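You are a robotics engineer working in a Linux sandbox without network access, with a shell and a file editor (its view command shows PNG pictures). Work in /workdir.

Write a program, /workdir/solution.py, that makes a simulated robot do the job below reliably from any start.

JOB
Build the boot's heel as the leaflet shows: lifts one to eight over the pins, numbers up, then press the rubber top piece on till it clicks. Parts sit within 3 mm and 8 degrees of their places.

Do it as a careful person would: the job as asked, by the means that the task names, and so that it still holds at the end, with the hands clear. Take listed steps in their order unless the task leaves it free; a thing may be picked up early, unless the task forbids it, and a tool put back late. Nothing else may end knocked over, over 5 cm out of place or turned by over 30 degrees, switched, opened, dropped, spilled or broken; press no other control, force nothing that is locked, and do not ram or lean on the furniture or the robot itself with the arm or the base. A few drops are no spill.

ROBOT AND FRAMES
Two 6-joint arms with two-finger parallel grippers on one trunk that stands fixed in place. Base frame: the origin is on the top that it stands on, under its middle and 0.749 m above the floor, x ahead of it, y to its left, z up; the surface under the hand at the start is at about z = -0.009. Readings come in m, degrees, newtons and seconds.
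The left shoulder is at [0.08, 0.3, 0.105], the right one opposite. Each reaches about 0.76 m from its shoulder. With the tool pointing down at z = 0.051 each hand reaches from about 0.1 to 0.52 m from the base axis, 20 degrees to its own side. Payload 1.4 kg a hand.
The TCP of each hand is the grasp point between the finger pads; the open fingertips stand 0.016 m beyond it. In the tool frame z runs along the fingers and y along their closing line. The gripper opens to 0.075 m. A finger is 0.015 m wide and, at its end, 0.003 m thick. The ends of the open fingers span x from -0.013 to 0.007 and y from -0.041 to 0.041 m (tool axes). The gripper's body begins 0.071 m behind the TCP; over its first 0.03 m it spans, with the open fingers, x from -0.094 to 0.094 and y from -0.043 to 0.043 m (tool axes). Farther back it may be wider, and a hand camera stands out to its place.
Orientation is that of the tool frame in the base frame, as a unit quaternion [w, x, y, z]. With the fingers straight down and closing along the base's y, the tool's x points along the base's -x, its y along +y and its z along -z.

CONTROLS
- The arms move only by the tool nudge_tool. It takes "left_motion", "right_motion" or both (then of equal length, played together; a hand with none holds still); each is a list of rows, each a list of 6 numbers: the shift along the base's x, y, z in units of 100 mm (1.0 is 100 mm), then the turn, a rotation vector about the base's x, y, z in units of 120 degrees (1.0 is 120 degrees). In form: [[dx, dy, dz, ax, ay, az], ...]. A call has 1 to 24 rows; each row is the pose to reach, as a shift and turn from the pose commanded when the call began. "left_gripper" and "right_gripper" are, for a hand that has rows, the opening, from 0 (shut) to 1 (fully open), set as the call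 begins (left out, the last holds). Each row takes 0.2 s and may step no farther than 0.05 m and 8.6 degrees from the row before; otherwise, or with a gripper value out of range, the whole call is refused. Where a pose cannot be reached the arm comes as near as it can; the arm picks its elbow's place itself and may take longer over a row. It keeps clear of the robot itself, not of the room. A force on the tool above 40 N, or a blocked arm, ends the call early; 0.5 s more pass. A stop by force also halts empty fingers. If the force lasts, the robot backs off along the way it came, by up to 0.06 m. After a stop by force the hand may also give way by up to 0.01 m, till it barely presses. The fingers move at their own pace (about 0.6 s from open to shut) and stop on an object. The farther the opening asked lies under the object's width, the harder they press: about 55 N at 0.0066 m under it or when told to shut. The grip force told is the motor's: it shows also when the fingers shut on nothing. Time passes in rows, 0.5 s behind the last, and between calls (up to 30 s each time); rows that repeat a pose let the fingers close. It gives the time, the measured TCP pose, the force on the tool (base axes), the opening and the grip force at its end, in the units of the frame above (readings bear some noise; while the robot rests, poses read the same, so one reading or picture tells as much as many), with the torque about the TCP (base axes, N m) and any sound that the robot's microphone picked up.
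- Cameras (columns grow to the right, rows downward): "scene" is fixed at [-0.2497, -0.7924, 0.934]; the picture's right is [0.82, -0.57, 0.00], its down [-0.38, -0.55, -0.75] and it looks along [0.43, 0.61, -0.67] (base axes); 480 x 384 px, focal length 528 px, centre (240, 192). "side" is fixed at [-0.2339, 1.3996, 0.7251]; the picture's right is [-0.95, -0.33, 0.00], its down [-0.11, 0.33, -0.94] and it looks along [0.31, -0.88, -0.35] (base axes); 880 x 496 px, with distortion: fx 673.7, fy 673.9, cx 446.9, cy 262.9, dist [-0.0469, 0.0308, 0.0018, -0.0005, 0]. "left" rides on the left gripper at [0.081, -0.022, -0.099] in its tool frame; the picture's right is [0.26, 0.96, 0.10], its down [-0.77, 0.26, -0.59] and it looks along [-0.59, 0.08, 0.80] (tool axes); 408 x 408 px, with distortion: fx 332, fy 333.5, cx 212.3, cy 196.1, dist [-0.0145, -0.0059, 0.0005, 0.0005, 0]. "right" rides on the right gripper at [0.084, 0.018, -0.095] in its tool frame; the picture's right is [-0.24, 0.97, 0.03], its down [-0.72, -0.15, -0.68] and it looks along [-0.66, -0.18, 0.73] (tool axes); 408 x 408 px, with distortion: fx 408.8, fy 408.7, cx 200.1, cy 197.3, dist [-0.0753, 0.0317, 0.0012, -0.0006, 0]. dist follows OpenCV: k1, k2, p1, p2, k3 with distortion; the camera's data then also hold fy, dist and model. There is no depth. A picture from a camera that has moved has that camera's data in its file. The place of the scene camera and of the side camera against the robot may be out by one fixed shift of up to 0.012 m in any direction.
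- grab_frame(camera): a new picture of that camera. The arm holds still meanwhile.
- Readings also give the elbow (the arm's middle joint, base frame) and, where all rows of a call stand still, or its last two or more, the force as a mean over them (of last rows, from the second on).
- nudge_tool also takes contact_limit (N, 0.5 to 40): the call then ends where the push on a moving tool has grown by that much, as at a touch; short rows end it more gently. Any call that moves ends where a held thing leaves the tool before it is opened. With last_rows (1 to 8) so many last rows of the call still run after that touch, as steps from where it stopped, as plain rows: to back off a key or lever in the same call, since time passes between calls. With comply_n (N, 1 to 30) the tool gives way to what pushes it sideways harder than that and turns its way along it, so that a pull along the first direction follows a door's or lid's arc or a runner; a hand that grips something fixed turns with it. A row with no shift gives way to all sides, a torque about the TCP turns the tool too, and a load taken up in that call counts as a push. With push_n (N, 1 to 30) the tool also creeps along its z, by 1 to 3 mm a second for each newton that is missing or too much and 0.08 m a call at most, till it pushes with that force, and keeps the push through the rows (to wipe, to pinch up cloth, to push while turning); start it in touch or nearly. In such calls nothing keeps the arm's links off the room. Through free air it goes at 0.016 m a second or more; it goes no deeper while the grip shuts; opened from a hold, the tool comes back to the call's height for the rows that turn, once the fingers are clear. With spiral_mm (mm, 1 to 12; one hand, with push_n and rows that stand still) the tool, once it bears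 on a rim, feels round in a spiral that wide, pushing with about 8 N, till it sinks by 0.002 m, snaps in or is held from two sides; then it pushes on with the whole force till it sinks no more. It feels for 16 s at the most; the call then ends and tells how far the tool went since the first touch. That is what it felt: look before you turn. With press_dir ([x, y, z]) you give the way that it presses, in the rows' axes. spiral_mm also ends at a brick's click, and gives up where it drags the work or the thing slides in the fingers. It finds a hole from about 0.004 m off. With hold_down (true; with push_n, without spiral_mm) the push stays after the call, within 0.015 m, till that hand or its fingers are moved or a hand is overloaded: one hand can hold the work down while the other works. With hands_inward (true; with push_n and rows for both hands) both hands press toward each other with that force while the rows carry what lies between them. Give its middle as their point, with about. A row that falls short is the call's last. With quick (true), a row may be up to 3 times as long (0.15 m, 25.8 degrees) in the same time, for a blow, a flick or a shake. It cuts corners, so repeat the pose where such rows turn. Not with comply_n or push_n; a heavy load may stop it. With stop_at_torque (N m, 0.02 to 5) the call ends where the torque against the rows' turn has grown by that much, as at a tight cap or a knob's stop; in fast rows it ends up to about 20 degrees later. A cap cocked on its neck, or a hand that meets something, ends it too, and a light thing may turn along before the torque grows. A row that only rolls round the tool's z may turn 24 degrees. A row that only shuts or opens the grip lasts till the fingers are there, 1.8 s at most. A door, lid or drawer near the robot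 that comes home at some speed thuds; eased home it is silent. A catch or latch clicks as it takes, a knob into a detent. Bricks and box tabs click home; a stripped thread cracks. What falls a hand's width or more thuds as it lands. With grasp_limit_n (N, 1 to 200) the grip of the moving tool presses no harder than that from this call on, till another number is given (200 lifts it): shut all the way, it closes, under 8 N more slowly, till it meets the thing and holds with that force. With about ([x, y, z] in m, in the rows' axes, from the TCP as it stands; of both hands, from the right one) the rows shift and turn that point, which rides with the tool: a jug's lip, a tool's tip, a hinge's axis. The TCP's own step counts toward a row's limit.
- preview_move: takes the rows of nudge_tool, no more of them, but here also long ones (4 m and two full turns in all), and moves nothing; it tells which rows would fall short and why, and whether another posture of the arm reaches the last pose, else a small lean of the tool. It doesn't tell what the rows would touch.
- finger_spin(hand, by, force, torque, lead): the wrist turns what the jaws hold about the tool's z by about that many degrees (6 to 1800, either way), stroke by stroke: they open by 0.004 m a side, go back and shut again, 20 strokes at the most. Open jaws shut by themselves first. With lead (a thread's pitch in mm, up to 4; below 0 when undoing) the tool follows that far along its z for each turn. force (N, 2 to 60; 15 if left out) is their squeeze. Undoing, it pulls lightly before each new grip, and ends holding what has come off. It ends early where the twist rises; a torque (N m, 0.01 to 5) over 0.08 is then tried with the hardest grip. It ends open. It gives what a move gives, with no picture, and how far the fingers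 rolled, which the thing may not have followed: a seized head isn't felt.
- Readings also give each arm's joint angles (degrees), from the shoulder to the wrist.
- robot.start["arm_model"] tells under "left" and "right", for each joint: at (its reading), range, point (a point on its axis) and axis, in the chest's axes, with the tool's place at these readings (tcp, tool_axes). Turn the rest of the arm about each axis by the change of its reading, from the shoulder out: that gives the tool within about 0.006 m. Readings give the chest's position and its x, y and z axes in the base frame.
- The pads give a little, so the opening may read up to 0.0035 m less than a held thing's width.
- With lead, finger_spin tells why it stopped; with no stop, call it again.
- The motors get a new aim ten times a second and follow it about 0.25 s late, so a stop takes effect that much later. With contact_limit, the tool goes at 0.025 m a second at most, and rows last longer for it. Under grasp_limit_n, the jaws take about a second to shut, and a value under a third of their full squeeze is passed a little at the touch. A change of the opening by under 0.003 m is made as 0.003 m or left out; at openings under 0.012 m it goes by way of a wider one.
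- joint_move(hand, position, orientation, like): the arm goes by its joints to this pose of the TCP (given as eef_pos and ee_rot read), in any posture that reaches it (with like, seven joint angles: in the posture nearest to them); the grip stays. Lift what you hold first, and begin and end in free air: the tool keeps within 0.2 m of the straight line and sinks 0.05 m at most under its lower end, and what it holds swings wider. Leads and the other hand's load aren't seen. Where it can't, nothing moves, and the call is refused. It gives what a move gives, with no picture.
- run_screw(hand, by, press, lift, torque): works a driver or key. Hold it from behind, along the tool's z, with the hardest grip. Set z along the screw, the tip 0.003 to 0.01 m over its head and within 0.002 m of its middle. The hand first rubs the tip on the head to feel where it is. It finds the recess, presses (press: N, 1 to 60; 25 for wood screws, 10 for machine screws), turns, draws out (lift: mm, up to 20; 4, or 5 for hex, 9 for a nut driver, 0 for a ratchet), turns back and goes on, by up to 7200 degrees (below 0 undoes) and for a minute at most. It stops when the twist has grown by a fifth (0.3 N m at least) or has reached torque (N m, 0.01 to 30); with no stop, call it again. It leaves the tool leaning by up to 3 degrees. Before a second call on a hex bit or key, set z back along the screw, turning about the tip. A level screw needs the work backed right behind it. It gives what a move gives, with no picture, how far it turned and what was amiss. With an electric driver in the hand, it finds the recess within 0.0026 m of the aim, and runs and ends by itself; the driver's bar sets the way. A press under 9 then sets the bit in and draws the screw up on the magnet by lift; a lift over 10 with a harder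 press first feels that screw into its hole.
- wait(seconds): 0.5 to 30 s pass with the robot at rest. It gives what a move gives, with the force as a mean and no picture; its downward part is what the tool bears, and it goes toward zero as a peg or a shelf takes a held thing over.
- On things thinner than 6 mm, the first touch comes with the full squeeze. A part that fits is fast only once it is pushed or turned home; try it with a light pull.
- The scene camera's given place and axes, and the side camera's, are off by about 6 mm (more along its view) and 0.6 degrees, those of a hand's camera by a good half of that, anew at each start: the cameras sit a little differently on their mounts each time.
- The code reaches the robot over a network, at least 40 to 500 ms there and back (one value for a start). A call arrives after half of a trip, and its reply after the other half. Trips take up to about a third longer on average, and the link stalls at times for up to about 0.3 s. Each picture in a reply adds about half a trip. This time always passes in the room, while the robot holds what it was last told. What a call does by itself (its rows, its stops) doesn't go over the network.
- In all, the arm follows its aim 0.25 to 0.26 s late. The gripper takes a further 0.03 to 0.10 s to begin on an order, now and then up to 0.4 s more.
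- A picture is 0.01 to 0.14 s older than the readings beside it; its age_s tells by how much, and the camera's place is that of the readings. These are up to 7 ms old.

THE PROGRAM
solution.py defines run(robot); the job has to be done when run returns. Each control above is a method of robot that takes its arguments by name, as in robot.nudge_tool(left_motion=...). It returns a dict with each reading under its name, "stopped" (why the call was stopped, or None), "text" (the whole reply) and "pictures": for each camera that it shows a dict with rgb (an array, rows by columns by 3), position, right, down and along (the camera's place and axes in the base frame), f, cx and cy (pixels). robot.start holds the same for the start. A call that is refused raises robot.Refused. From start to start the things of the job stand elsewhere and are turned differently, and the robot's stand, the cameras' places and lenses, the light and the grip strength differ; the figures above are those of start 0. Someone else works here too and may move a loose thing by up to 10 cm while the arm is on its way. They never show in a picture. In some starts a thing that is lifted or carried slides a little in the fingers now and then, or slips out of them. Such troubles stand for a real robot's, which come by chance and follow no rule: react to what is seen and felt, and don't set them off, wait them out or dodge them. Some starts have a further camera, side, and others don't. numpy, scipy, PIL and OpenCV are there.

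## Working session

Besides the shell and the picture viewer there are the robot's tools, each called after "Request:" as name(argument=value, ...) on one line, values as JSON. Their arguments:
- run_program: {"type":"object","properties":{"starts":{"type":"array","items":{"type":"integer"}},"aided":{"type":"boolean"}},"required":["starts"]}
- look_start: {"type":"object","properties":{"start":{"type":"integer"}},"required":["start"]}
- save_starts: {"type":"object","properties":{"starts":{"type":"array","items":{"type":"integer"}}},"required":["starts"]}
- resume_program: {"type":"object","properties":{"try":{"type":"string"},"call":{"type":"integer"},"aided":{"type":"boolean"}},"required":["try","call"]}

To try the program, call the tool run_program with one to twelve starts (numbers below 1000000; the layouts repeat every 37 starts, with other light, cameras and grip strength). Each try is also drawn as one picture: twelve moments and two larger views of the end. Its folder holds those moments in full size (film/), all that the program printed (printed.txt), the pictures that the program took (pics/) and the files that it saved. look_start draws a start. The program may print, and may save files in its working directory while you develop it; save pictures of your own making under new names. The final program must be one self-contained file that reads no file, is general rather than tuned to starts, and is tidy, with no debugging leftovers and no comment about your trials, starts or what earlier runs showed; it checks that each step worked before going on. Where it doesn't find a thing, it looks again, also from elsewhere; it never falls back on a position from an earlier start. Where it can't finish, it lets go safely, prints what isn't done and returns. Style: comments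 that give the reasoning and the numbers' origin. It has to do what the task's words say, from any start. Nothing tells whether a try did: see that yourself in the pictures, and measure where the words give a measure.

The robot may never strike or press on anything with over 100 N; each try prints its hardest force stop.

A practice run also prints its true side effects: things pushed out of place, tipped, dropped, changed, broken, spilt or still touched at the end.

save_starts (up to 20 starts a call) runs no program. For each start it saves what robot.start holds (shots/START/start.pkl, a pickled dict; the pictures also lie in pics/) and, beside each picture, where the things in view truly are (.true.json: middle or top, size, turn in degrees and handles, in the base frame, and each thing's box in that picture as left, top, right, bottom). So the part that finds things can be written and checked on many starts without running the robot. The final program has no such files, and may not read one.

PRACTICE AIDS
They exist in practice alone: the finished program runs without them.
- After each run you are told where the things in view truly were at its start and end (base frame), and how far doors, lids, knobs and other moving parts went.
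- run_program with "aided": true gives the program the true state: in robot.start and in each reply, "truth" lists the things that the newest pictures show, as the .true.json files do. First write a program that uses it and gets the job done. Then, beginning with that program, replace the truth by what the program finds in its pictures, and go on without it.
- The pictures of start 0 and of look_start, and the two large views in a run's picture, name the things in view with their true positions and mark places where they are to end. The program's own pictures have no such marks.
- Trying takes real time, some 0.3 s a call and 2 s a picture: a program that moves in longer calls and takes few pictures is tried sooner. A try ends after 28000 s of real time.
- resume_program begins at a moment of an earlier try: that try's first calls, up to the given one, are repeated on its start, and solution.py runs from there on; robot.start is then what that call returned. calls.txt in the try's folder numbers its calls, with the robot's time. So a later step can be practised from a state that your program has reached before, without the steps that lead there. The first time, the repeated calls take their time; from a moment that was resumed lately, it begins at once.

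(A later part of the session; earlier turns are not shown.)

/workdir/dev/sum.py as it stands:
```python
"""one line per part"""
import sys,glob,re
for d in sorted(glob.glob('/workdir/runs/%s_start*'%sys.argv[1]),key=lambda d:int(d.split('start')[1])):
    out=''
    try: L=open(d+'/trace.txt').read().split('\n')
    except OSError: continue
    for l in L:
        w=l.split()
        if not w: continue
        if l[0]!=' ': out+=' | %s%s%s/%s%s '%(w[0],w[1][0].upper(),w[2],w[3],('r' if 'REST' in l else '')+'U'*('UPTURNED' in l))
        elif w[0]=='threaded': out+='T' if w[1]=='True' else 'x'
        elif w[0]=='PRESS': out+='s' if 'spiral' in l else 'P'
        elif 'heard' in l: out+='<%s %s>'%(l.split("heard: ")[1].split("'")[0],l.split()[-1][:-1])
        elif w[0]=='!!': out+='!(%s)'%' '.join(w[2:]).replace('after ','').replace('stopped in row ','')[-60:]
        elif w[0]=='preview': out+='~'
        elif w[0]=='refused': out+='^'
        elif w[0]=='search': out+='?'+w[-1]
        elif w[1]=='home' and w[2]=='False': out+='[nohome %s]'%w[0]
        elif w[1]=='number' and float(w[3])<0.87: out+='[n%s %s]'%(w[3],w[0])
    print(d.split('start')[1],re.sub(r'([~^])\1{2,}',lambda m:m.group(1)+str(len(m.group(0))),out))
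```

Request:
run_program(starts=[122,123,126,134,136,137,138,140,141,142,144,145])

```text
start 122: the program ran to its end; ended at 1176 s after 661 calls; force stops 0; side effects: none; picture: runs/031_start122/film.png
truly, at the start (base frame, m): heel lift middle [0.302, -0.198, 0.019], turned -96.0 degrees; heel lift middle [0.241, 0.466, 0.019], turned 76.0 degrees; heel lift middle [0.359, 0.399, 0.019], turned 107.0 degrees; heel lift middle [0.385, -0.101, 0.019], turned 111.0 degrees; heel lift middle [0.261, 0.377, 0.019], turned 105.0 degrees; heel lift middle [0.393, -0.192, 0.019], turned 100.0 degrees; heel lift middle [0.293, -0.112, 0.019], turned -78.0 degrees; heel lift middle [0.332, 0.479, 0.019], turned 98.0 degrees; rubber top piece middle [0.44, 0.586, 0.003], turned 65.0 degrees; ribbed board middle [0.345, -0.152, 0.008], turned -85.0 degrees; ribbed board middle [0.294, 0.437, 0.008], turned -77.0 degrees; sneaker middle [0.624, -0.364, 0.046], turned 108.0 degrees
truly, at the end (base frame, m): heel lift middle [0.373, 0.23, 0.128], turned -104.0 degrees; heel lift middle [0.372, 0.229, 0.133], turned -106.0 degrees; heel lift middle [0.372, 0.229, 0.139], turned -104.0 degrees; heel lift middle [0.372, 0.228, 0.145], turned -104.0 degrees; heel lift middle [0.372, 0.227, 0.151], turned -104.0 degrees; heel lift middle [0.372, 0.226, 0.157], turned -103.0 degrees; heel lift middle [0.372, 0.226, 0.163], turned -104.0 degrees; heel lift middle [0.371, 0.225, 0.168], turned -104.0 degrees; rubber top piece middle [0.371, 0.224, 0.177], turned -105.0 degrees; ribbed board middle [0.294, 0.439, 0.008], turned -76.0 degrees
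The heel is built: eight lifts, and the top piece has clicked home.

start 123: the program ran to its end; ended at 871 s after 525 calls; force stops 0; side effects: none; picture: runs/031_start123/film.png
truly, at the start (base frame, m): heel lift middle [0.162, -0.172, 0.012], turned -85.0 degrees; heel lift middle [0.298, 0.474, 0.012], turned -125.0 degrees; heel lift middle [0.246, 0.393, 0.012], turned 56.0 degrees; heel lift middle [0.245, -0.182, 0.012], turned 91.0 degrees; heel lift middle [0.334, 0.356, 0.012], turned -130.0 degrees; heel lift middle [0.155, -0.097, 0.012], turned 82.0 degrees; heel lift middle [0.365, 0.429, 0.012], turned 58.0 degrees; heel lift middle [0.243, -0.093, 0.012], turned -94.0 degrees; rubber top piece middle [0.385, 0.612, -0.002], turned 148.0 degrees; ribbed board middle [0.312, 0.414, 0.002], turned -116.0 degrees; sneaker middle [0.625, -0.401, 0.04], turned 126.0 degrees; ribbed board middle [0.201, -0.14, 0.002], turned -89.0 degrees; heel leaflet middle [0.602, 0.048, 0.133], turned -89.0 degrees
truly, at the end (base frame, m): heel lift middle [0.352, 0.182, 0.122], turned -100.0 degrees; heel lift middle [0.352, 0.181, 0.127], turned -100.0 degrees; heel lift middle [0.353, 0.18, 0.133], turned -100.0 degrees; heel lift middle [0.352, 0.179, 0.139], turned -100.0 degrees; heel lift middle [0.352, 0.179, 0.145], turned -100.0 degrees; heel lift middle [0.352, 0.178, 0.151], turned -101.0 degrees; heel lift middle [0.352, 0.177, 0.157], turned -100.0 degrees; heel lift middle [0.351, 0.176, 0.162], turned -100.0 degrees; rubber top piece middle [0.351, 0.175, 0.171], turned -101.0 degrees; ribbed board middle [0.312, 0.414, 0.002], turned -116.0 degrees
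Part 9: it is no longer where it was.
The heel is built: eight lifts, and the top piece has clicked home.

start 126: the program ran to its end; ended at 907 s after 528 calls; force stops 0; side effects: none; picture: runs/031_start126/film.png
truly, at the start (base frame, m): heel lift middle [0.439, -0.22, 0.018], turned -128.0 degrees; heel lift middle [0.196, 0.315, 0.018], turned 110.0 degrees; heel lift middle [0.51, -0.26, 0.018], turned -72.0 degrees; heel lift middle [0.543, -0.179, 0.018], turned -105.0 degrees; heel lift middle [0.215, 0.236, 0.018], turned -63.0 degrees; heel lift middle [0.293, 0.259, 0.018], turned -57.0 degrees; heel lift middle [0.463, -0.153, 0.018], turned 69.0 degrees; heel lift middle [0.27, 0.337, 0.018], turned -64.0 degrees; rubber top piece middle [0.268, 0.45, 0.004], turned -1.0 degrees; ribbed board middle [0.49, -0.205, 0.007], turned -110.0 degrees; ribbed board middle [0.244, 0.285, 0.007], turned -73.0 degrees; sealed cement tin middle [0.653, 0.413, 0.06], turned -32.0 degrees; sneaker middle [0.728, -0.297, 0.048], turned 76.0 degrees; heel leaflet middle [0.687, 0.081, 0.122], turned -76.0 degrees
truly, at the end (base frame, m): heel lift middle [0.311, 0.103, 0.125], turned -81.0 degrees; heel lift middle [0.311, 0.102, 0.131], turned -83.0 degrees; heel lift middle [0.311, 0.101, 0.137], turned -82.0 degrees; heel lift middle [0.311, 0.1, 0.142], turned -81.0 degrees; heel lift middle [0.311, 0.099, 0.148], turned -81.0 degrees; heel lift middle [0.312, 0.099, 0.154], turned -81.0 degrees; heel lift middle [0.312, 0.097, 0.16], turned -81.0 degrees; heel lift middle [0.312, 0.097, 0.166], turned -83.0 degrees; rubber top piece middle [0.312, 0.096, 0.174], turned -83.0 degrees
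The heel is built: eight lifts, and the top piece has clicked home.

start 134: the program ran to its end; ended at 999 s after 520 calls; force stops 0; side effects: none; picture: runs/031_start134/film.png
truly, at the start (base frame, m): heel lift middle [0.351, 0.178, 0.016], turned 91.0 degrees; heel lift middle [0.257, 0.275, 0.016], turned 73.0 degrees; heel lift middle [0.282, -0.287, 0.016], turned 83.0 degrees; heel lift middle [0.379, -0.218, 0.016], turned -86.0 degrees; heel lift middle [0.253, 0.186, 0.016], turned -89.0 degrees; heel lift middle [0.293, -0.211, 0.016], turned -95.0 degrees; heel lift middle [0.347, 0.269, 0.016], turned -89.0 degrees; heel lift middle [0.364, -0.311, 0.016], turned 70.0 degrees; rubber top piece middle [0.472, 0.229, 0.002], turned 50.0 degrees; ribbed board middle [0.33, -0.259, 0.006], turned -101.0 degrees; ribbed board middle [0.302, 0.226, 0.006], turned -91.0 degrees; heel leaflet middle [0.592, -0.101, 0.138], turned -102.0 degrees; sneaker middle [0.606, -0.567, 0.046], turned 60.0 degrees; sealed cement tin middle [0.775, 0.252, 0.06], turned 39.0 degrees
truly, at the end (base frame, m): heel lift middle [0.314, 0.033, 0.128], turned -103.0 degrees; heel lift middle [0.315, 0.032, 0.134], turned -103.0 degrees; heel lift middle [0.314, 0.031, 0.139], turned -102.0 degrees; heel lift middle [0.314, 0.03, 0.145], turned -103.0 degrees; heel lift middle [0.314, 0.03, 0.151], turned -103.0 degrees; heel lift middle [0.314, 0.028, 0.157], turned -104.0 degrees; heel lift middle [0.313, 0.028, 0.163], turned -103.0 degrees; heel lift middle [0.313, 0.027, 0.169], turned -104.0 degrees; rubber top piece middle [0.313, 0.026, 0.178], turned -104.0 degrees; sneaker middle [0.606, -0.567, 0.046], turned 60.0 degrees
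Part 9: it is no longer where it was.
The heel is built: eight lifts, and the top piece has clicked home.

start 136: the program ran to its end; ended at 959 s after 490 calls; force stops 0; side effects: none; picture: runs/031_start136/film.png
truly, at the start (base frame, m): heel lift middle [0.358, -0.295, 0.01], turned -85.0 degrees; heel lift middle [0.351, 0.129, 0.01], turned -79.0 degrees; heel lift middle [0.253, 0.215, 0.01], turned -73.0 degrees; heel lift middle [0.259, 0.123, 0.01], turned -85.0 degrees; heel lift middle [0.442, -0.292, 0.01], turned 121.0 degrees; heel lift middle [0.44, -0.202, 0.01], turned 115.0 degrees; heel lift middle [0.34, 0.213, 0.01], turned 75.0 degrees; heel lift middle [0.343, -0.208, 0.01], turned 93.0 degrees; rubber top piece middle [0.452, 0.189, -0.005], turned -118.0 degrees; ribbed board middle [0.397, -0.254, -0.001], turned -84.0 degrees; ribbed board middle [0.301, 0.167, -0.001], turned -88.0 degrees; sealed cement tin middle [0.696, 0.376, 0.06], turned -3.0 degrees; sneaker middle [0.748, -0.354, 0.037], turned 101.0 degrees; heel leaflet middle [0.673, 0.027, 0.13], turned -82.0 degrees
truly, at the end (base frame, m): heel lift middle [0.328, 0.033, 0.118], turned -82.0 degrees; heel lift middle [0.328, 0.032, 0.124], turned -82.0 degrees; heel lift middle [0.328, 0.031, 0.13], turned -84.0 degrees; heel lift middle [0.328, 0.03, 0.136], turned -84.0 degrees; heel lift middle [0.328, 0.03, 0.142], turned -84.0 degrees; heel lift middle [0.328, 0.029, 0.147], turned -84.0 degrees; heel lift middle [0.328, 0.028, 0.153], turned -83.0 degrees; heel lift middle [0.328, 0.027, 0.159], turned -83.0 degrees; rubber top piece middle [0.328, 0.027, 0.168], turned -84.0 degrees
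The heel is built: eight lifts, and the top piece has clicked home.

start 137: the program ran to its end; ended at 870 s after 434 calls; force stops 0; side effects: none; picture: runs/031_start137/film.png
truly, at the start (base frame, m): heel lift middle [0.329, -0.482, 0.014], turned 149.0 degrees; heel lift middle [0.23, 0.053, 0.014], turned 60.0 degrees; heel lift middle [0.323, 0.033, 0.014], turned -119.0 degrees; heel lift middle [0.31, -0.611, 0.014], turned -65.0 degrees; heel lift middle [0.295, -0.053, 0.014], turned -115.0 degrees; heel lift middle [0.259, -0.544, 0.014], turned 133.0 degrees; heel lift middle [0.211, -0.019, 0.014], turned -123.0 degrees; heel lift middle [0.382, -0.551, 0.014], turned -44.0 degrees; rubber top piece middle [0.231, 0.158, -0.001], turned -52.0 degrees; ribbed board middle [0.318, -0.548, 0.003], turned -47.0 degrees; ribbed board middle [0.263, 0.003, 0.003], turned -111.0 degrees; sealed cement tin middle [0.677, 0.102, 0.062], turned 19.0 degrees
truly, at the end (base frame, m): heel lift middle [0.364, -0.225, 0.116], turned -76.0 degrees; heel lift middle [0.364, -0.225, 0.121], turned -76.0 degrees; heel lift middle [0.364, -0.226, 0.127], turned -75.0 degrees; heel lift middle [0.365, -0.227, 0.132], turned -76.0 degrees; heel lift middle [0.365, -0.227, 0.138], turned -75.0 degrees; heel lift middle [0.365, -0.228, 0.143], turned -75.0 degrees; heel lift middle [0.365, -0.229, 0.149], turned -74.0 degrees; heel lift middle [0.365, -0.23, 0.155], turned -75.0 degrees; rubber top piece middle [0.366, -0.23, 0.163], turned -75.0 degrees; ribbed board middle [0.318, -0.547, 0.003], turned -47.0 degrees
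The heel is built: eight lifts, and the top piece has clicked home.

start 138: the program ran to its end; ended at 1053 s after 554 calls; force stops 0; side effects: none; picture: runs/031_start138/film.png
truly, at the start (base frame, m): heel lift middle [0.205, -0.189, 0.008], turned -94.0 degrees; heel lift middle [0.25, 0.363, 0.008], turned 94.0 degrees; heel lift middle [0.325, 0.256, 0.008], turned 94.0 degrees; heel lift middle [0.236, 0.271, 0.008], turned 72.0 degrees; heel lift middle [0.3, -0.113, 0.008], turned -89.0 degrees; heel lift middle [0.276, -0.206, 0.008], turned -83.0 degrees; heel lift middle [0.217, -0.102, 0.008], turned 81.0 degrees; heel lift middle [0.335, 0.355, 0.008], turned -102.0 degrees; rubber top piece middle [0.343, 0.532, -0.005], turned -126.0 degrees; ribbed board middle [0.283, 0.315, -0.002], turned -99.0 degrees; ribbed board middle [0.249, -0.155, -0.002], turned -101.0 degrees; sneaker middle [0.645, -0.414, 0.039], turned 49.0 degrees; heel leaflet middle [0.571, 0.045, 0.123], turned -101.0 degrees; sealed cement tin middle [0.802, 0.248, 0.055], turned 17.0 degrees
truly, at the end (base frame, m): heel lift middle [0.334, 0.124, 0.114], turned -101.0 degrees; heel lift middle [0.334, 0.124, 0.12], turned -100.0 degrees; heel lift middle [0.334, 0.123, 0.125], turned -100.0 degrees; heel lift middle [0.333, 0.122, 0.131], turned -101.0 degrees; heel lift middle [0.334, 0.121, 0.136], turned -102.0 degrees; heel lift middle [0.333, 0.12, 0.142], turned -102.0 degrees; heel lift middle [0.333, 0.12, 0.148], turned -101.0 degrees; heel lift middle [0.333, 0.119, 0.153], turned -101.0 degrees; rubber top piece middle [0.333, 0.118, 0.162], turned -101.0 degrees
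The heel is built: eight lifts, and the top piece has clicked home.

start 140: the program ran to its end; ended at 1339 s after 668 calls; force stops 0; side effects: none; picture: runs/031_start140/film.png
truly, at the start (base frame, m): heel lift middle [0.489, 0.204, 0.013], turned -112.0 degrees; heel lift middle [0.2, -0.319, 0.013], turned -60.0 degrees; heel lift middle [0.284, -0.361, 0.013], turned 127.0 degrees; heel lift middle [0.388, 0.227, 0.013], turned 135.0 degrees; heel lift middle [0.317, -0.287, 0.013], turned 117.0 degrees; heel lift middle [0.422, 0.155, 0.013], turned 121.0 degrees; heel lift middle [0.239, -0.255, 0.013], turned 75.0 degrees; heel lift middle [0.446, 0.267, 0.013], turned -60.0 degrees; rubber top piece middle [0.402, 0.432, -0.002], turned 24.0 degrees; ribbed board middle [0.434, 0.214, 0.002], turned -60.0 degrees; ribbed board middle [0.258, -0.303, 0.002], turned -115.0 degrees; sneaker middle [0.648, -0.491, 0.041], turned 80.0 degrees; sealed cement tin middle [0.738, 0.246, 0.064], turned -18.0 degrees; heel leaflet middle [0.67, -0.068, 0.136], turned -96.0 degrees
truly, at the end (base frame, m): heel lift middle [0.31, 0.058, 0.122], turned -97.0 degrees; heel lift middle [0.311, 0.058, 0.127], turned -97.0 degrees; heel lift middle [0.311, 0.056, 0.133], turned -95.0 degrees; heel lift middle [0.311, 0.056, 0.139], turned -95.0 degrees; heel lift middle [0.311, 0.055, 0.145], turned -95.0 degrees; heel lift middle [0.311, 0.054, 0.151], turned -95.0 degrees; heel lift middle [0.31, 0.053, 0.157], turned -95.0 degrees; heel lift middle [0.31, 0.052, 0.163], turned -95.0 degrees; rubber top piece middle [0.31, 0.052, 0.171], turned -95.0 degrees; ribbed board middle [0.255, -0.295, 0.002], turned -101.0 degrees
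Part 3: its holes do not find the pins.
Part 5: it lies otherwise than before.
The heel is built: eight lifts, and the top piece has clicked home.

start 141: the program ran to its end; ended at 1067 s after 586 calls; force stops 0; side effects: none; picture: runs/031_start141/film.png
truly, at the start (base frame, m): heel lift middle [0.263, -0.346, 0.011], turned 115.0 degrees; heel lift middle [0.263, 0.256, 0.011], turned 71.0 degrees; heel lift middle [0.236, 0.176, 0.011], turned 48.0 degrees; heel lift middle [0.296, -0.227, 0.011], turned 107.0 degrees; heel lift middle [0.314, 0.143, 0.011], turned 65.0 degrees; heel lift middle [0.341, 0.222, 0.011], turned 73.0 degrees; heel lift middle [0.218, -0.258, 0.011], turned -75.0 degrees; heel lift middle [0.33, -0.306, 0.011], turned 112.0 degrees; rubber top piece middle [0.405, 0.422, -0.004], turned 121.0 degrees; ribbed board middle [0.274, -0.276, 0.0], turned -63.0 degrees; ribbed board middle [0.291, 0.197, 0.0], turned -111.0 degrees; sneaker middle [0.484, -0.485, 0.04], turned 50.0 degrees; heel leaflet middle [0.654, -0.1, 0.123], turned -100.0 degrees; sealed cement tin middle [0.705, 0.196, 0.057], turned -7.0 degrees
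truly, at the end (base frame, m): heel lift middle [0.293, 0.035, 0.119], turned -104.0 degrees; heel lift middle [0.293, 0.034, 0.124], turned -105.0 degrees; heel lift middle [0.293, 0.033, 0.13], turned -104.0 degrees; heel lift middle [0.293, 0.032, 0.136], turned -104.0 degrees; heel lift middle [0.292, 0.031, 0.142], turned -105.0 degrees; heel lift middle [0.293, 0.031, 0.147], turned -104.0 degrees; heel lift middle [0.292, 0.03, 0.153], turned -104.0 degrees; heel lift middle [0.292, 0.029, 0.159], turned -104.0 degrees; rubber top piece middle [0.292, 0.028, 0.167], turned -104.0 degrees; sneaker middle [0.484, -0.485, 0.04], turned 50.0 degrees
Part 9: its holes do not find the pins.
The heel is built: eight lifts, and the top piece has clicked home.

start 142: the program ran to its end; ended at 992 s after 563 calls; force stops 0; side effects: none; picture: runs/031_start142/film.png
truly, at the start (base frame, m): heel lift middle [0.167, -0.23, 0.011], turned 59.0 degrees; heel lift middle [0.493, 0.253, 0.011], turned 26.0 degrees; heel lift middle [0.254, -0.26, 0.011], turned 37.0 degrees; heel lift middle [0.28, -0.18, 0.011], turned -102.0 degrees; heel lift middle [0.465, 0.132, 0.011], turned 29.0 degrees; heel lift middle [0.417, 0.208, 0.011], turned 30.0 degrees; heel lift middle [0.544, 0.176, 0.011], turned -157.0 degrees; heel lift middle [0.185, -0.151, 0.011], turned 103.0 degrees; rubber top piece middle [0.244, 0.227, -0.004], turned 23.0 degrees; ribbed board middle [0.487, 0.196, 0.0], turned -150.0 degrees; ribbed board middle [0.222, -0.207, 0.0], turned -106.0 degrees; sneaker middle [0.613, -0.494, 0.041], turned 52.0 degrees; heel leaflet middle [0.69, -0.078, 0.116], turned -100.0 degrees; sealed cement tin middle [0.83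, 0.3, 0.056], turned -37.0 degrees
truly, at the end (base frame, m): heel lift middle [0.351, 0.091, 0.113], turned -104.0 degrees; heel lift middle [0.351, 0.09, 0.119], turned -105.0 degrees; heel lift middle [0.351, 0.09, 0.124], turned -104.0 degrees; heel lift middle [0.351, 0.089, 0.13], turned -104.0 degrees; heel lift middle [0.35, 0.088, 0.136], turned -103.0 degrees; heel lift middle [0.35, 0.087, 0.141], turned -103.0 degrees; heel lift middle [0.35, 0.086, 0.147], turned -105.0 degrees; heel lift middle [0.35, 0.086, 0.152], turned -104.0 degrees; rubber top piece middle [0.35, 0.085, 0.16], turned -103.0 degrees
The heel is built: eight lifts, and the top piece has clicked home.

start 144: the program ran to its end; ended at 757 s after 425 calls; force stops 0; side effects: none; picture: runs/031_start144/film.png
truly, at the start (base frame, m): heel lift middle [0.325, -0.282, 0.016], turned 84.0 degrees; heel lift middle [0.234, -0.348, 0.016], turned 126.0 degrees; heel lift middle [0.458, 0.248, 0.016], turned -74.0 degrees; heel lift middle [0.313, -0.366, 0.016], turned 95.0 degrees; heel lift middle [0.24, -0.266, 0.016], turned 77.0 degrees; heel lift middle [0.362, 0.311, 0.016], turned -136.0 degrees; heel lift middle [0.377, 0.233, 0.016], turned -79.0 degrees; heel lift middle [0.43, 0.327, 0.016], turned -69.0 degrees; rubber top piece middle [0.194, 0.374, 0.002], turned 117.0 degrees; ribbed board middle [0.405, 0.276, 0.005], turned -74.0 degrees; ribbed board middle [0.281, -0.309, 0.005], turned -100.0 degrees; sealed cement tin middle [0.703, 0.301, 0.063], turned 10.0 degrees; sneaker middle [0.704, -0.388, 0.043], turned 19.0 degrees; heel leaflet middle [0.66, -0.036, 0.14], turned -86.0 degrees
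truly, at the end (base frame, m): heel lift middle [0.313, 0.046, 0.124], turned -91.0 degrees; heel lift middle [0.313, 0.045, 0.129], turned -91.0 degrees; heel lift middle [0.313, 0.044, 0.135], turned -92.0 degrees; heel lift middle [0.314, 0.044, 0.141], turned -93.0 degrees; heel lift middle [0.314, 0.043, 0.146], turned -92.0 degrees; heel lift middle [0.314, 0.042, 0.152], turned -92.0 degrees; heel lift middle [0.313, 0.041, 0.158], turned -92.0 degrees; heel lift middle [0.313, 0.04, 0.164], turned -92.0 degrees; rubber top piece middle [0.314, 0.039, 0.172], turned -92.0 degrees
The heel is built: eight lifts, and the top piece has clicked home.

start 145: the program ran to its end; ended at 717 s after 408 calls; force stops 0; side effects: none; picture: runs/031_start145/film.png
truly, at the start (base frame, m): heel lift middle [0.296, -0.242, 0.018], turned -82.0 degrees; heel lift middle [0.255, 0.339, 0.018], turned 54.0 degrees; heel lift middle [0.393, -0.247, 0.018], turned -118.0 degrees; heel lift middle [0.392, -0.153, 0.018], turned 93.0 degrees; heel lift middle [0.238, 0.267, 0.018], turned -107.0 degrees; heel lift middle [0.319, 0.234, 0.018], turned -96.0 degrees; heel lift middle [0.306, -0.157, 0.018], turned -75.0 degrees; heel lift middle [0.35, 0.315, 0.018], turned -103.0 degrees; rubber top piece middle [0.461, 0.261, 0.003], turned -108.0 degrees; ribbed board middle [0.293, 0.287, 0.007], turned -108.0 degrees; ribbed board middle [0.344, -0.203, 0.007], turned -93.0 degrees; sneaker middle [0.689, -0.438, 0.048], turned 105.0 degrees; heel leaflet middle [0.621, 0.004, 0.138], turned -87.0 degrees; sealed cement tin middle [0.763, 0.395, 0.063], turned 52.0 degrees
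truly, at the end (base frame, m): heel lift middle [0.311, 0.093, 0.12], turned -94.0 degrees; heel lift middle [0.311, 0.092, 0.126], turned -94.0 degrees; heel lift middle [0.311, 0.091, 0.131], turned -94.0 degrees; heel lift middle [0.311, 0.09, 0.137], turned -94.0 degrees; heel lift middle [0.311, 0.09, 0.142], turned -94.0 degrees; heel lift middle [0.311, 0.089, 0.148], turned -94.0 degrees; heel lift middle [0.311, 0.088, 0.153], turned -94.0 degrees; heel lift middle [0.311, 0.087, 0.159], turned -93.0 degrees; rubber top piece middle [0.311, 0.087, 0.167], turned -93.0 degrees
The heel is built: eight lifts, and the top piece has clicked home.
```

```bash
cd /workdir/dev && export OMP_NUM_THREADS=1; cp -r src src_old5; python3 sum.py 031 | sed -E 's/ \| [0-9][LR]-?[0-9]+\/-?[0-9]+( T|r )( \||$)/.\2/g; s/ \| [0-9][LR]-?[0-9]+\/-?[0-9]+( T|r )(\.| \||$)/.\2/g'
```

```text
122 ................ | 9L90/18 TP<snap 21>P
123 ........... | 9L0/0r !(it is no longer where it was (v108))?v111. | 9L90/18 T<snap 18>P
126 . | 1L0/24 xT......... | 9L0/18 TP<snap 20>P
134 ......... | 8R180/18 [n0.15 v100]T | 9L0/36 !(it is no longer where it was (v104))?v107. | 9L90/30 TP<snap 19>P
136 ........... | 9L0/18 [n0.70 v110]T<snap 17>P
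137 .... | 4R90/12 xxxT.... | 9R90/12 xT<snap 19>P
138 . | 2L180/-24 [n0.00 v45]T... | 5R180/36 [n0.26 v70]T[n0.28 v76][nohome v76][n0.19 v77][nohome v77] | 6R180/36 [n0.40 v82]xxxxT[n0.29 v104][nohome v104][n0.43 v105][nohome v105]... | 9L90/18 T<snap 17>P
140 .... | 3R180/24 xxxxxxxxxx!(its holes do not find the pins (v90)) | 3R-90/-24 [n0.00 v95]T.. | 5R-90/-24 !(it lies otherwise than before (v112))... | 7R-90/-24 [n0.00 v137]T | 8L0/24 ~T | 9L0/24 [n0.08 v151]T<snap 17>P
141 ........... | 9L180/-18 xxxxxxxxxx!(its holes do not find the pins (v139)) | 9L0/24 T<snap 17>P
142 ............. | 9L0/24 [n0.00 v118]xxT<snap 17>P
144 ........ | 8L0/18 [n0.71 v95]T | 9L0/24 TP<snap 21>P
145 ......... | 9L180/-18 T<snap 17>P
```

```bash
cd /workdir/dev && export OMP_NUM_THREADS=1; grep -A24 "^3 right 180 24" ../runs/031_start140/trace.txt | cut -c1-120; grep -B3 -A1 "^3" ../runs/031_start140/trace.txt | cut -c1-120|head -8; grep -A16 "^9 left 180" ../runs/031_start141/trace.txt | cut -c1-120; grep -h "^9" ../runs/031_start1{23,34}/trace.txt
```

```text
3 right 180 24 build at [ 267 -358   23] tilt 0   t 399 cpu 33
  v59 held [ 3.   1.2 -1.5] [0 1 0] sup 0.81 w 50.2 d 8.5  F [ 0  1 -2]
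  v60 held [ 3.   1.3 -1.5] [0 1 0] sup 0.85 w 50.2 d 8.5 heel [ 0.4  4.3 79.9] [ 1  0 -1] F [-4 -6 -5]
  v60 number 2 0.95 [0.2 1.5]
  v61 held [ 3.   1.3 -1.4] [0 1 0] sup 0.84 w 50.2 d 8.5 heel [-0.4  0.1 63.6] [0 0 0] F [4 4 3]
  v62 held [ 3.   1.4 -1.4] [ 1  1 -1] sup 0.86 w 50.2 d 8.5 heel [ 0.6 -0.1 60. ] [2 2 0] F [4 3 8]
  threaded False 1.6
  v63 held [ 3.   1.4 -1.4] [ 1  1 -1] sup 0.85 w 50.2 d 8.5 heel [ 1.6  0.5 64.4] [0 0 0] F [4 5 3]
  v64 held [ 3.   1.4 -1.4] [ 1  1 -1] sup 0.86 w 50.2 d 8.5 heel [ 2.6 -2.5 64.5] [0 0 0] F [4 5 4]
  v65 held [ 3.   1.5 -1.4] [ 1  1 -1] sup 0.86 w 50.2 d 8.5 heel [ 1.5 -1.1 64.1] [0 0 0] F [4 5 3]
  v66 held [ 3.   1.4 -1.4] [ 1  1 -1] sup 0.85 w 50.2 d 8.4 heel [ 2.3 -0.2 63.6] [0 0 0] F [4 4 3]
  v67 held [ 3.   1.4 -1.4] [ 1  1 -1] sup 0.86 w 50.2 d 8.4 heel [ 2.6 -0.6 59.6] [1 2 0] F [3 4 7]
  threaded False 1.5
  v68 held [ 3.   1.4 -1.4] [ 1  1 -1] sup 0.86 w 50.2 d 8.4 heel [ 1.1 -0.1 64.8] [0 0 0] F [4 4 3]
  v69 held [ 3.   1.5 -1.4] [ 1  2 -1] sup 0.86 w 50.2 d 8.5 heel [ 0.2 -0.6 59.4] [1 2 0] F [2 3 6]
  threaded False 1.2
  v70 held [ 3.   1.5 -1.4] [ 1  2 -1] sup 0.86 w 50.2 d 8.5 heel [ 1.9 -0.5 64.5] [0 0 0] F [5 5 4]
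  v71 held [ 3.   1.4 -1.4] [ 1  2 -1] sup 0.86 w 50.2 d 8.5 heel [ 1.3 -1.3 62.5] [0 0 0] F [5 6 4]
  v72 held [ 3.   1.4 -1.4] [ 1  2 -1] sup 0.86 w 50.2 d 8.5 heel [ 3.  -0.9 64.1] [0 0 0] F [4 5 4]
  v73 held [ 3.   1.4 -1.4] [ 1  2 -1] sup 0.85 w 50.2 d 8.4 heel [ 2.3 -0.6 63.2] [0 0 0] F [5 6 4]
  v74 held [ 3.   1.4 -1.4] [ 0  2 -1] sup 0.86 w 50.2 d 8.4 heel [ 1.5 -0.6 59.5] [1 2 0] F [3 3 8]
  threaded False 1.3
  v75 held [ 3.   1.4 -1.4] [ 0  2 -1] sup 0.87 w 50.2 d 8.4 heel [ 0.4 -1.7 62.9] [0 0 0] F [4 6 5]
  v76 held [ 3.1  1.4 -1.4] [ 0  2 -1] sup 0.86 w 50.2 d 8.4 heel [ 1.6 -1.8 56.7] [1 1 0] F [3 3 5]
  threaded False -1.5
  threaded True -12.5
  v56 number 2 0.95 [-0.5  0.1]
  v56 home True
3 right 180 24 build at [ 267 -358   23] tilt 0   t 399 cpu 33
  v59 held [ 3.   1.2 -1.5] [0 1 0] sup 0.81 w 50.2 d 8.5  F [ 0  1 -2]
--
  v90 held [ 3.   1.3 -1.4] [ 0  2 -1] sup 0.85 w 50.2 d 8.4 heel [ 1.1 -1.9 58.4] [1 2 0] F [3 5 8]
  threaded False 0.1
9 left 180 -18 build at [412 416   9] tilt 0   t 771 cpu 66
  v112 held [ 0.8  0.2 -0.2] [0 4 0] sup 0.57 w 34.2 d 7.9  F [-1  0 -2]
  v113 held [ 0.7  0.2 -0.3] [0 5 0] sup 0.59 w 34.2 d 7.8  F [ 0  1 -2]
  v113 number 8 0.96 [ 0.9 -0.7]
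  v114 held [ 0.8  0.  -0.2] [0 4 0] sup 0.95 w 37.8 d 7.8 heel [ 0.1  0.2 67.1] [0 1 0] F [ 4 -2  2]
  v115 held [ 1.   0.  -0.1] [0 3 0] sup 0.96 w 37.8 d 7.9 heel [ 1.1  0.3 58.9] [1 1 0] F [ 4 -2  5]
  threaded False -0.6
  v116 held [ 0.8  0.  -0.2] [0 4 0] sup 0.96 w 37.8 d 7.9 heel [-0.8 -0.2 64.9] [ 0 -1  0] F [ 4 -1  3]
  v117 held [ 0.9  0.  -0.2] [0 4 0] sup 0.96 w 37.8 d 7.9 heel [ 0.4  0.1 58.2] [ 1 -1  0] F [ 5 -4  4]
  threaded False -1.2
  v118 held [1.2 0.1 0.1] [0 2 0] sup 0.95 w 37.8 d 8.0 heel [ 2.1  0.5 65.7] [0 2 0] F [ 4 -2  2]
  v119 held [ 0.8  0.  -0.2] [0 4 0] sup 0.96 w 37.8 d 7.9 heel [ 0.8  0.1 58.5] [1 0 0] F [ 2 -2  4]
  threaded False -0.6
  v120 held [ 0.8  0.1 -0.2] [0 4 0] sup 0.93 w 37.8 d 7.8 heel [-0.8  0.8 67.1] [0 0 0] F [ 1  2 -1]
  v121 held [ 0.8 -0.1 -0.2] [ 0  4 -1] sup 0.95 w 37.8 d 7.8 heel [-1.5  1.3 61.3] [ 2 -1  0] F [ 3 -2  5]
  threaded False 1.8
  v122 held [1.3 0.1 0.1] [ 0  2 -1] sup 0.90 w 37.8 d 7.9 heel [ 1.7 -0.9 64.7] [0 3 0] F [ 5 -2  3]
9 left 0 0 build at [378 615  10] tilt 0  REST [361 433  19] t 697 cpu 69
9 left 0 0 build at [293 662  10] tilt 0  REST [200 600   0] t 759 cpu 77
9 left 90 18 build at [199 601  10] tilt 0   t 809 cpu 81
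9 left 0 36 build at [476 220  10] tilt 0   t 789 cpu 66
9 left 180 -12 build at [433 148  10] tilt 1  REST [433 148   7] t 836 cpu 75
9 left 90 30 build at [432 146  11] tilt 0   t 892 cpu 79
```

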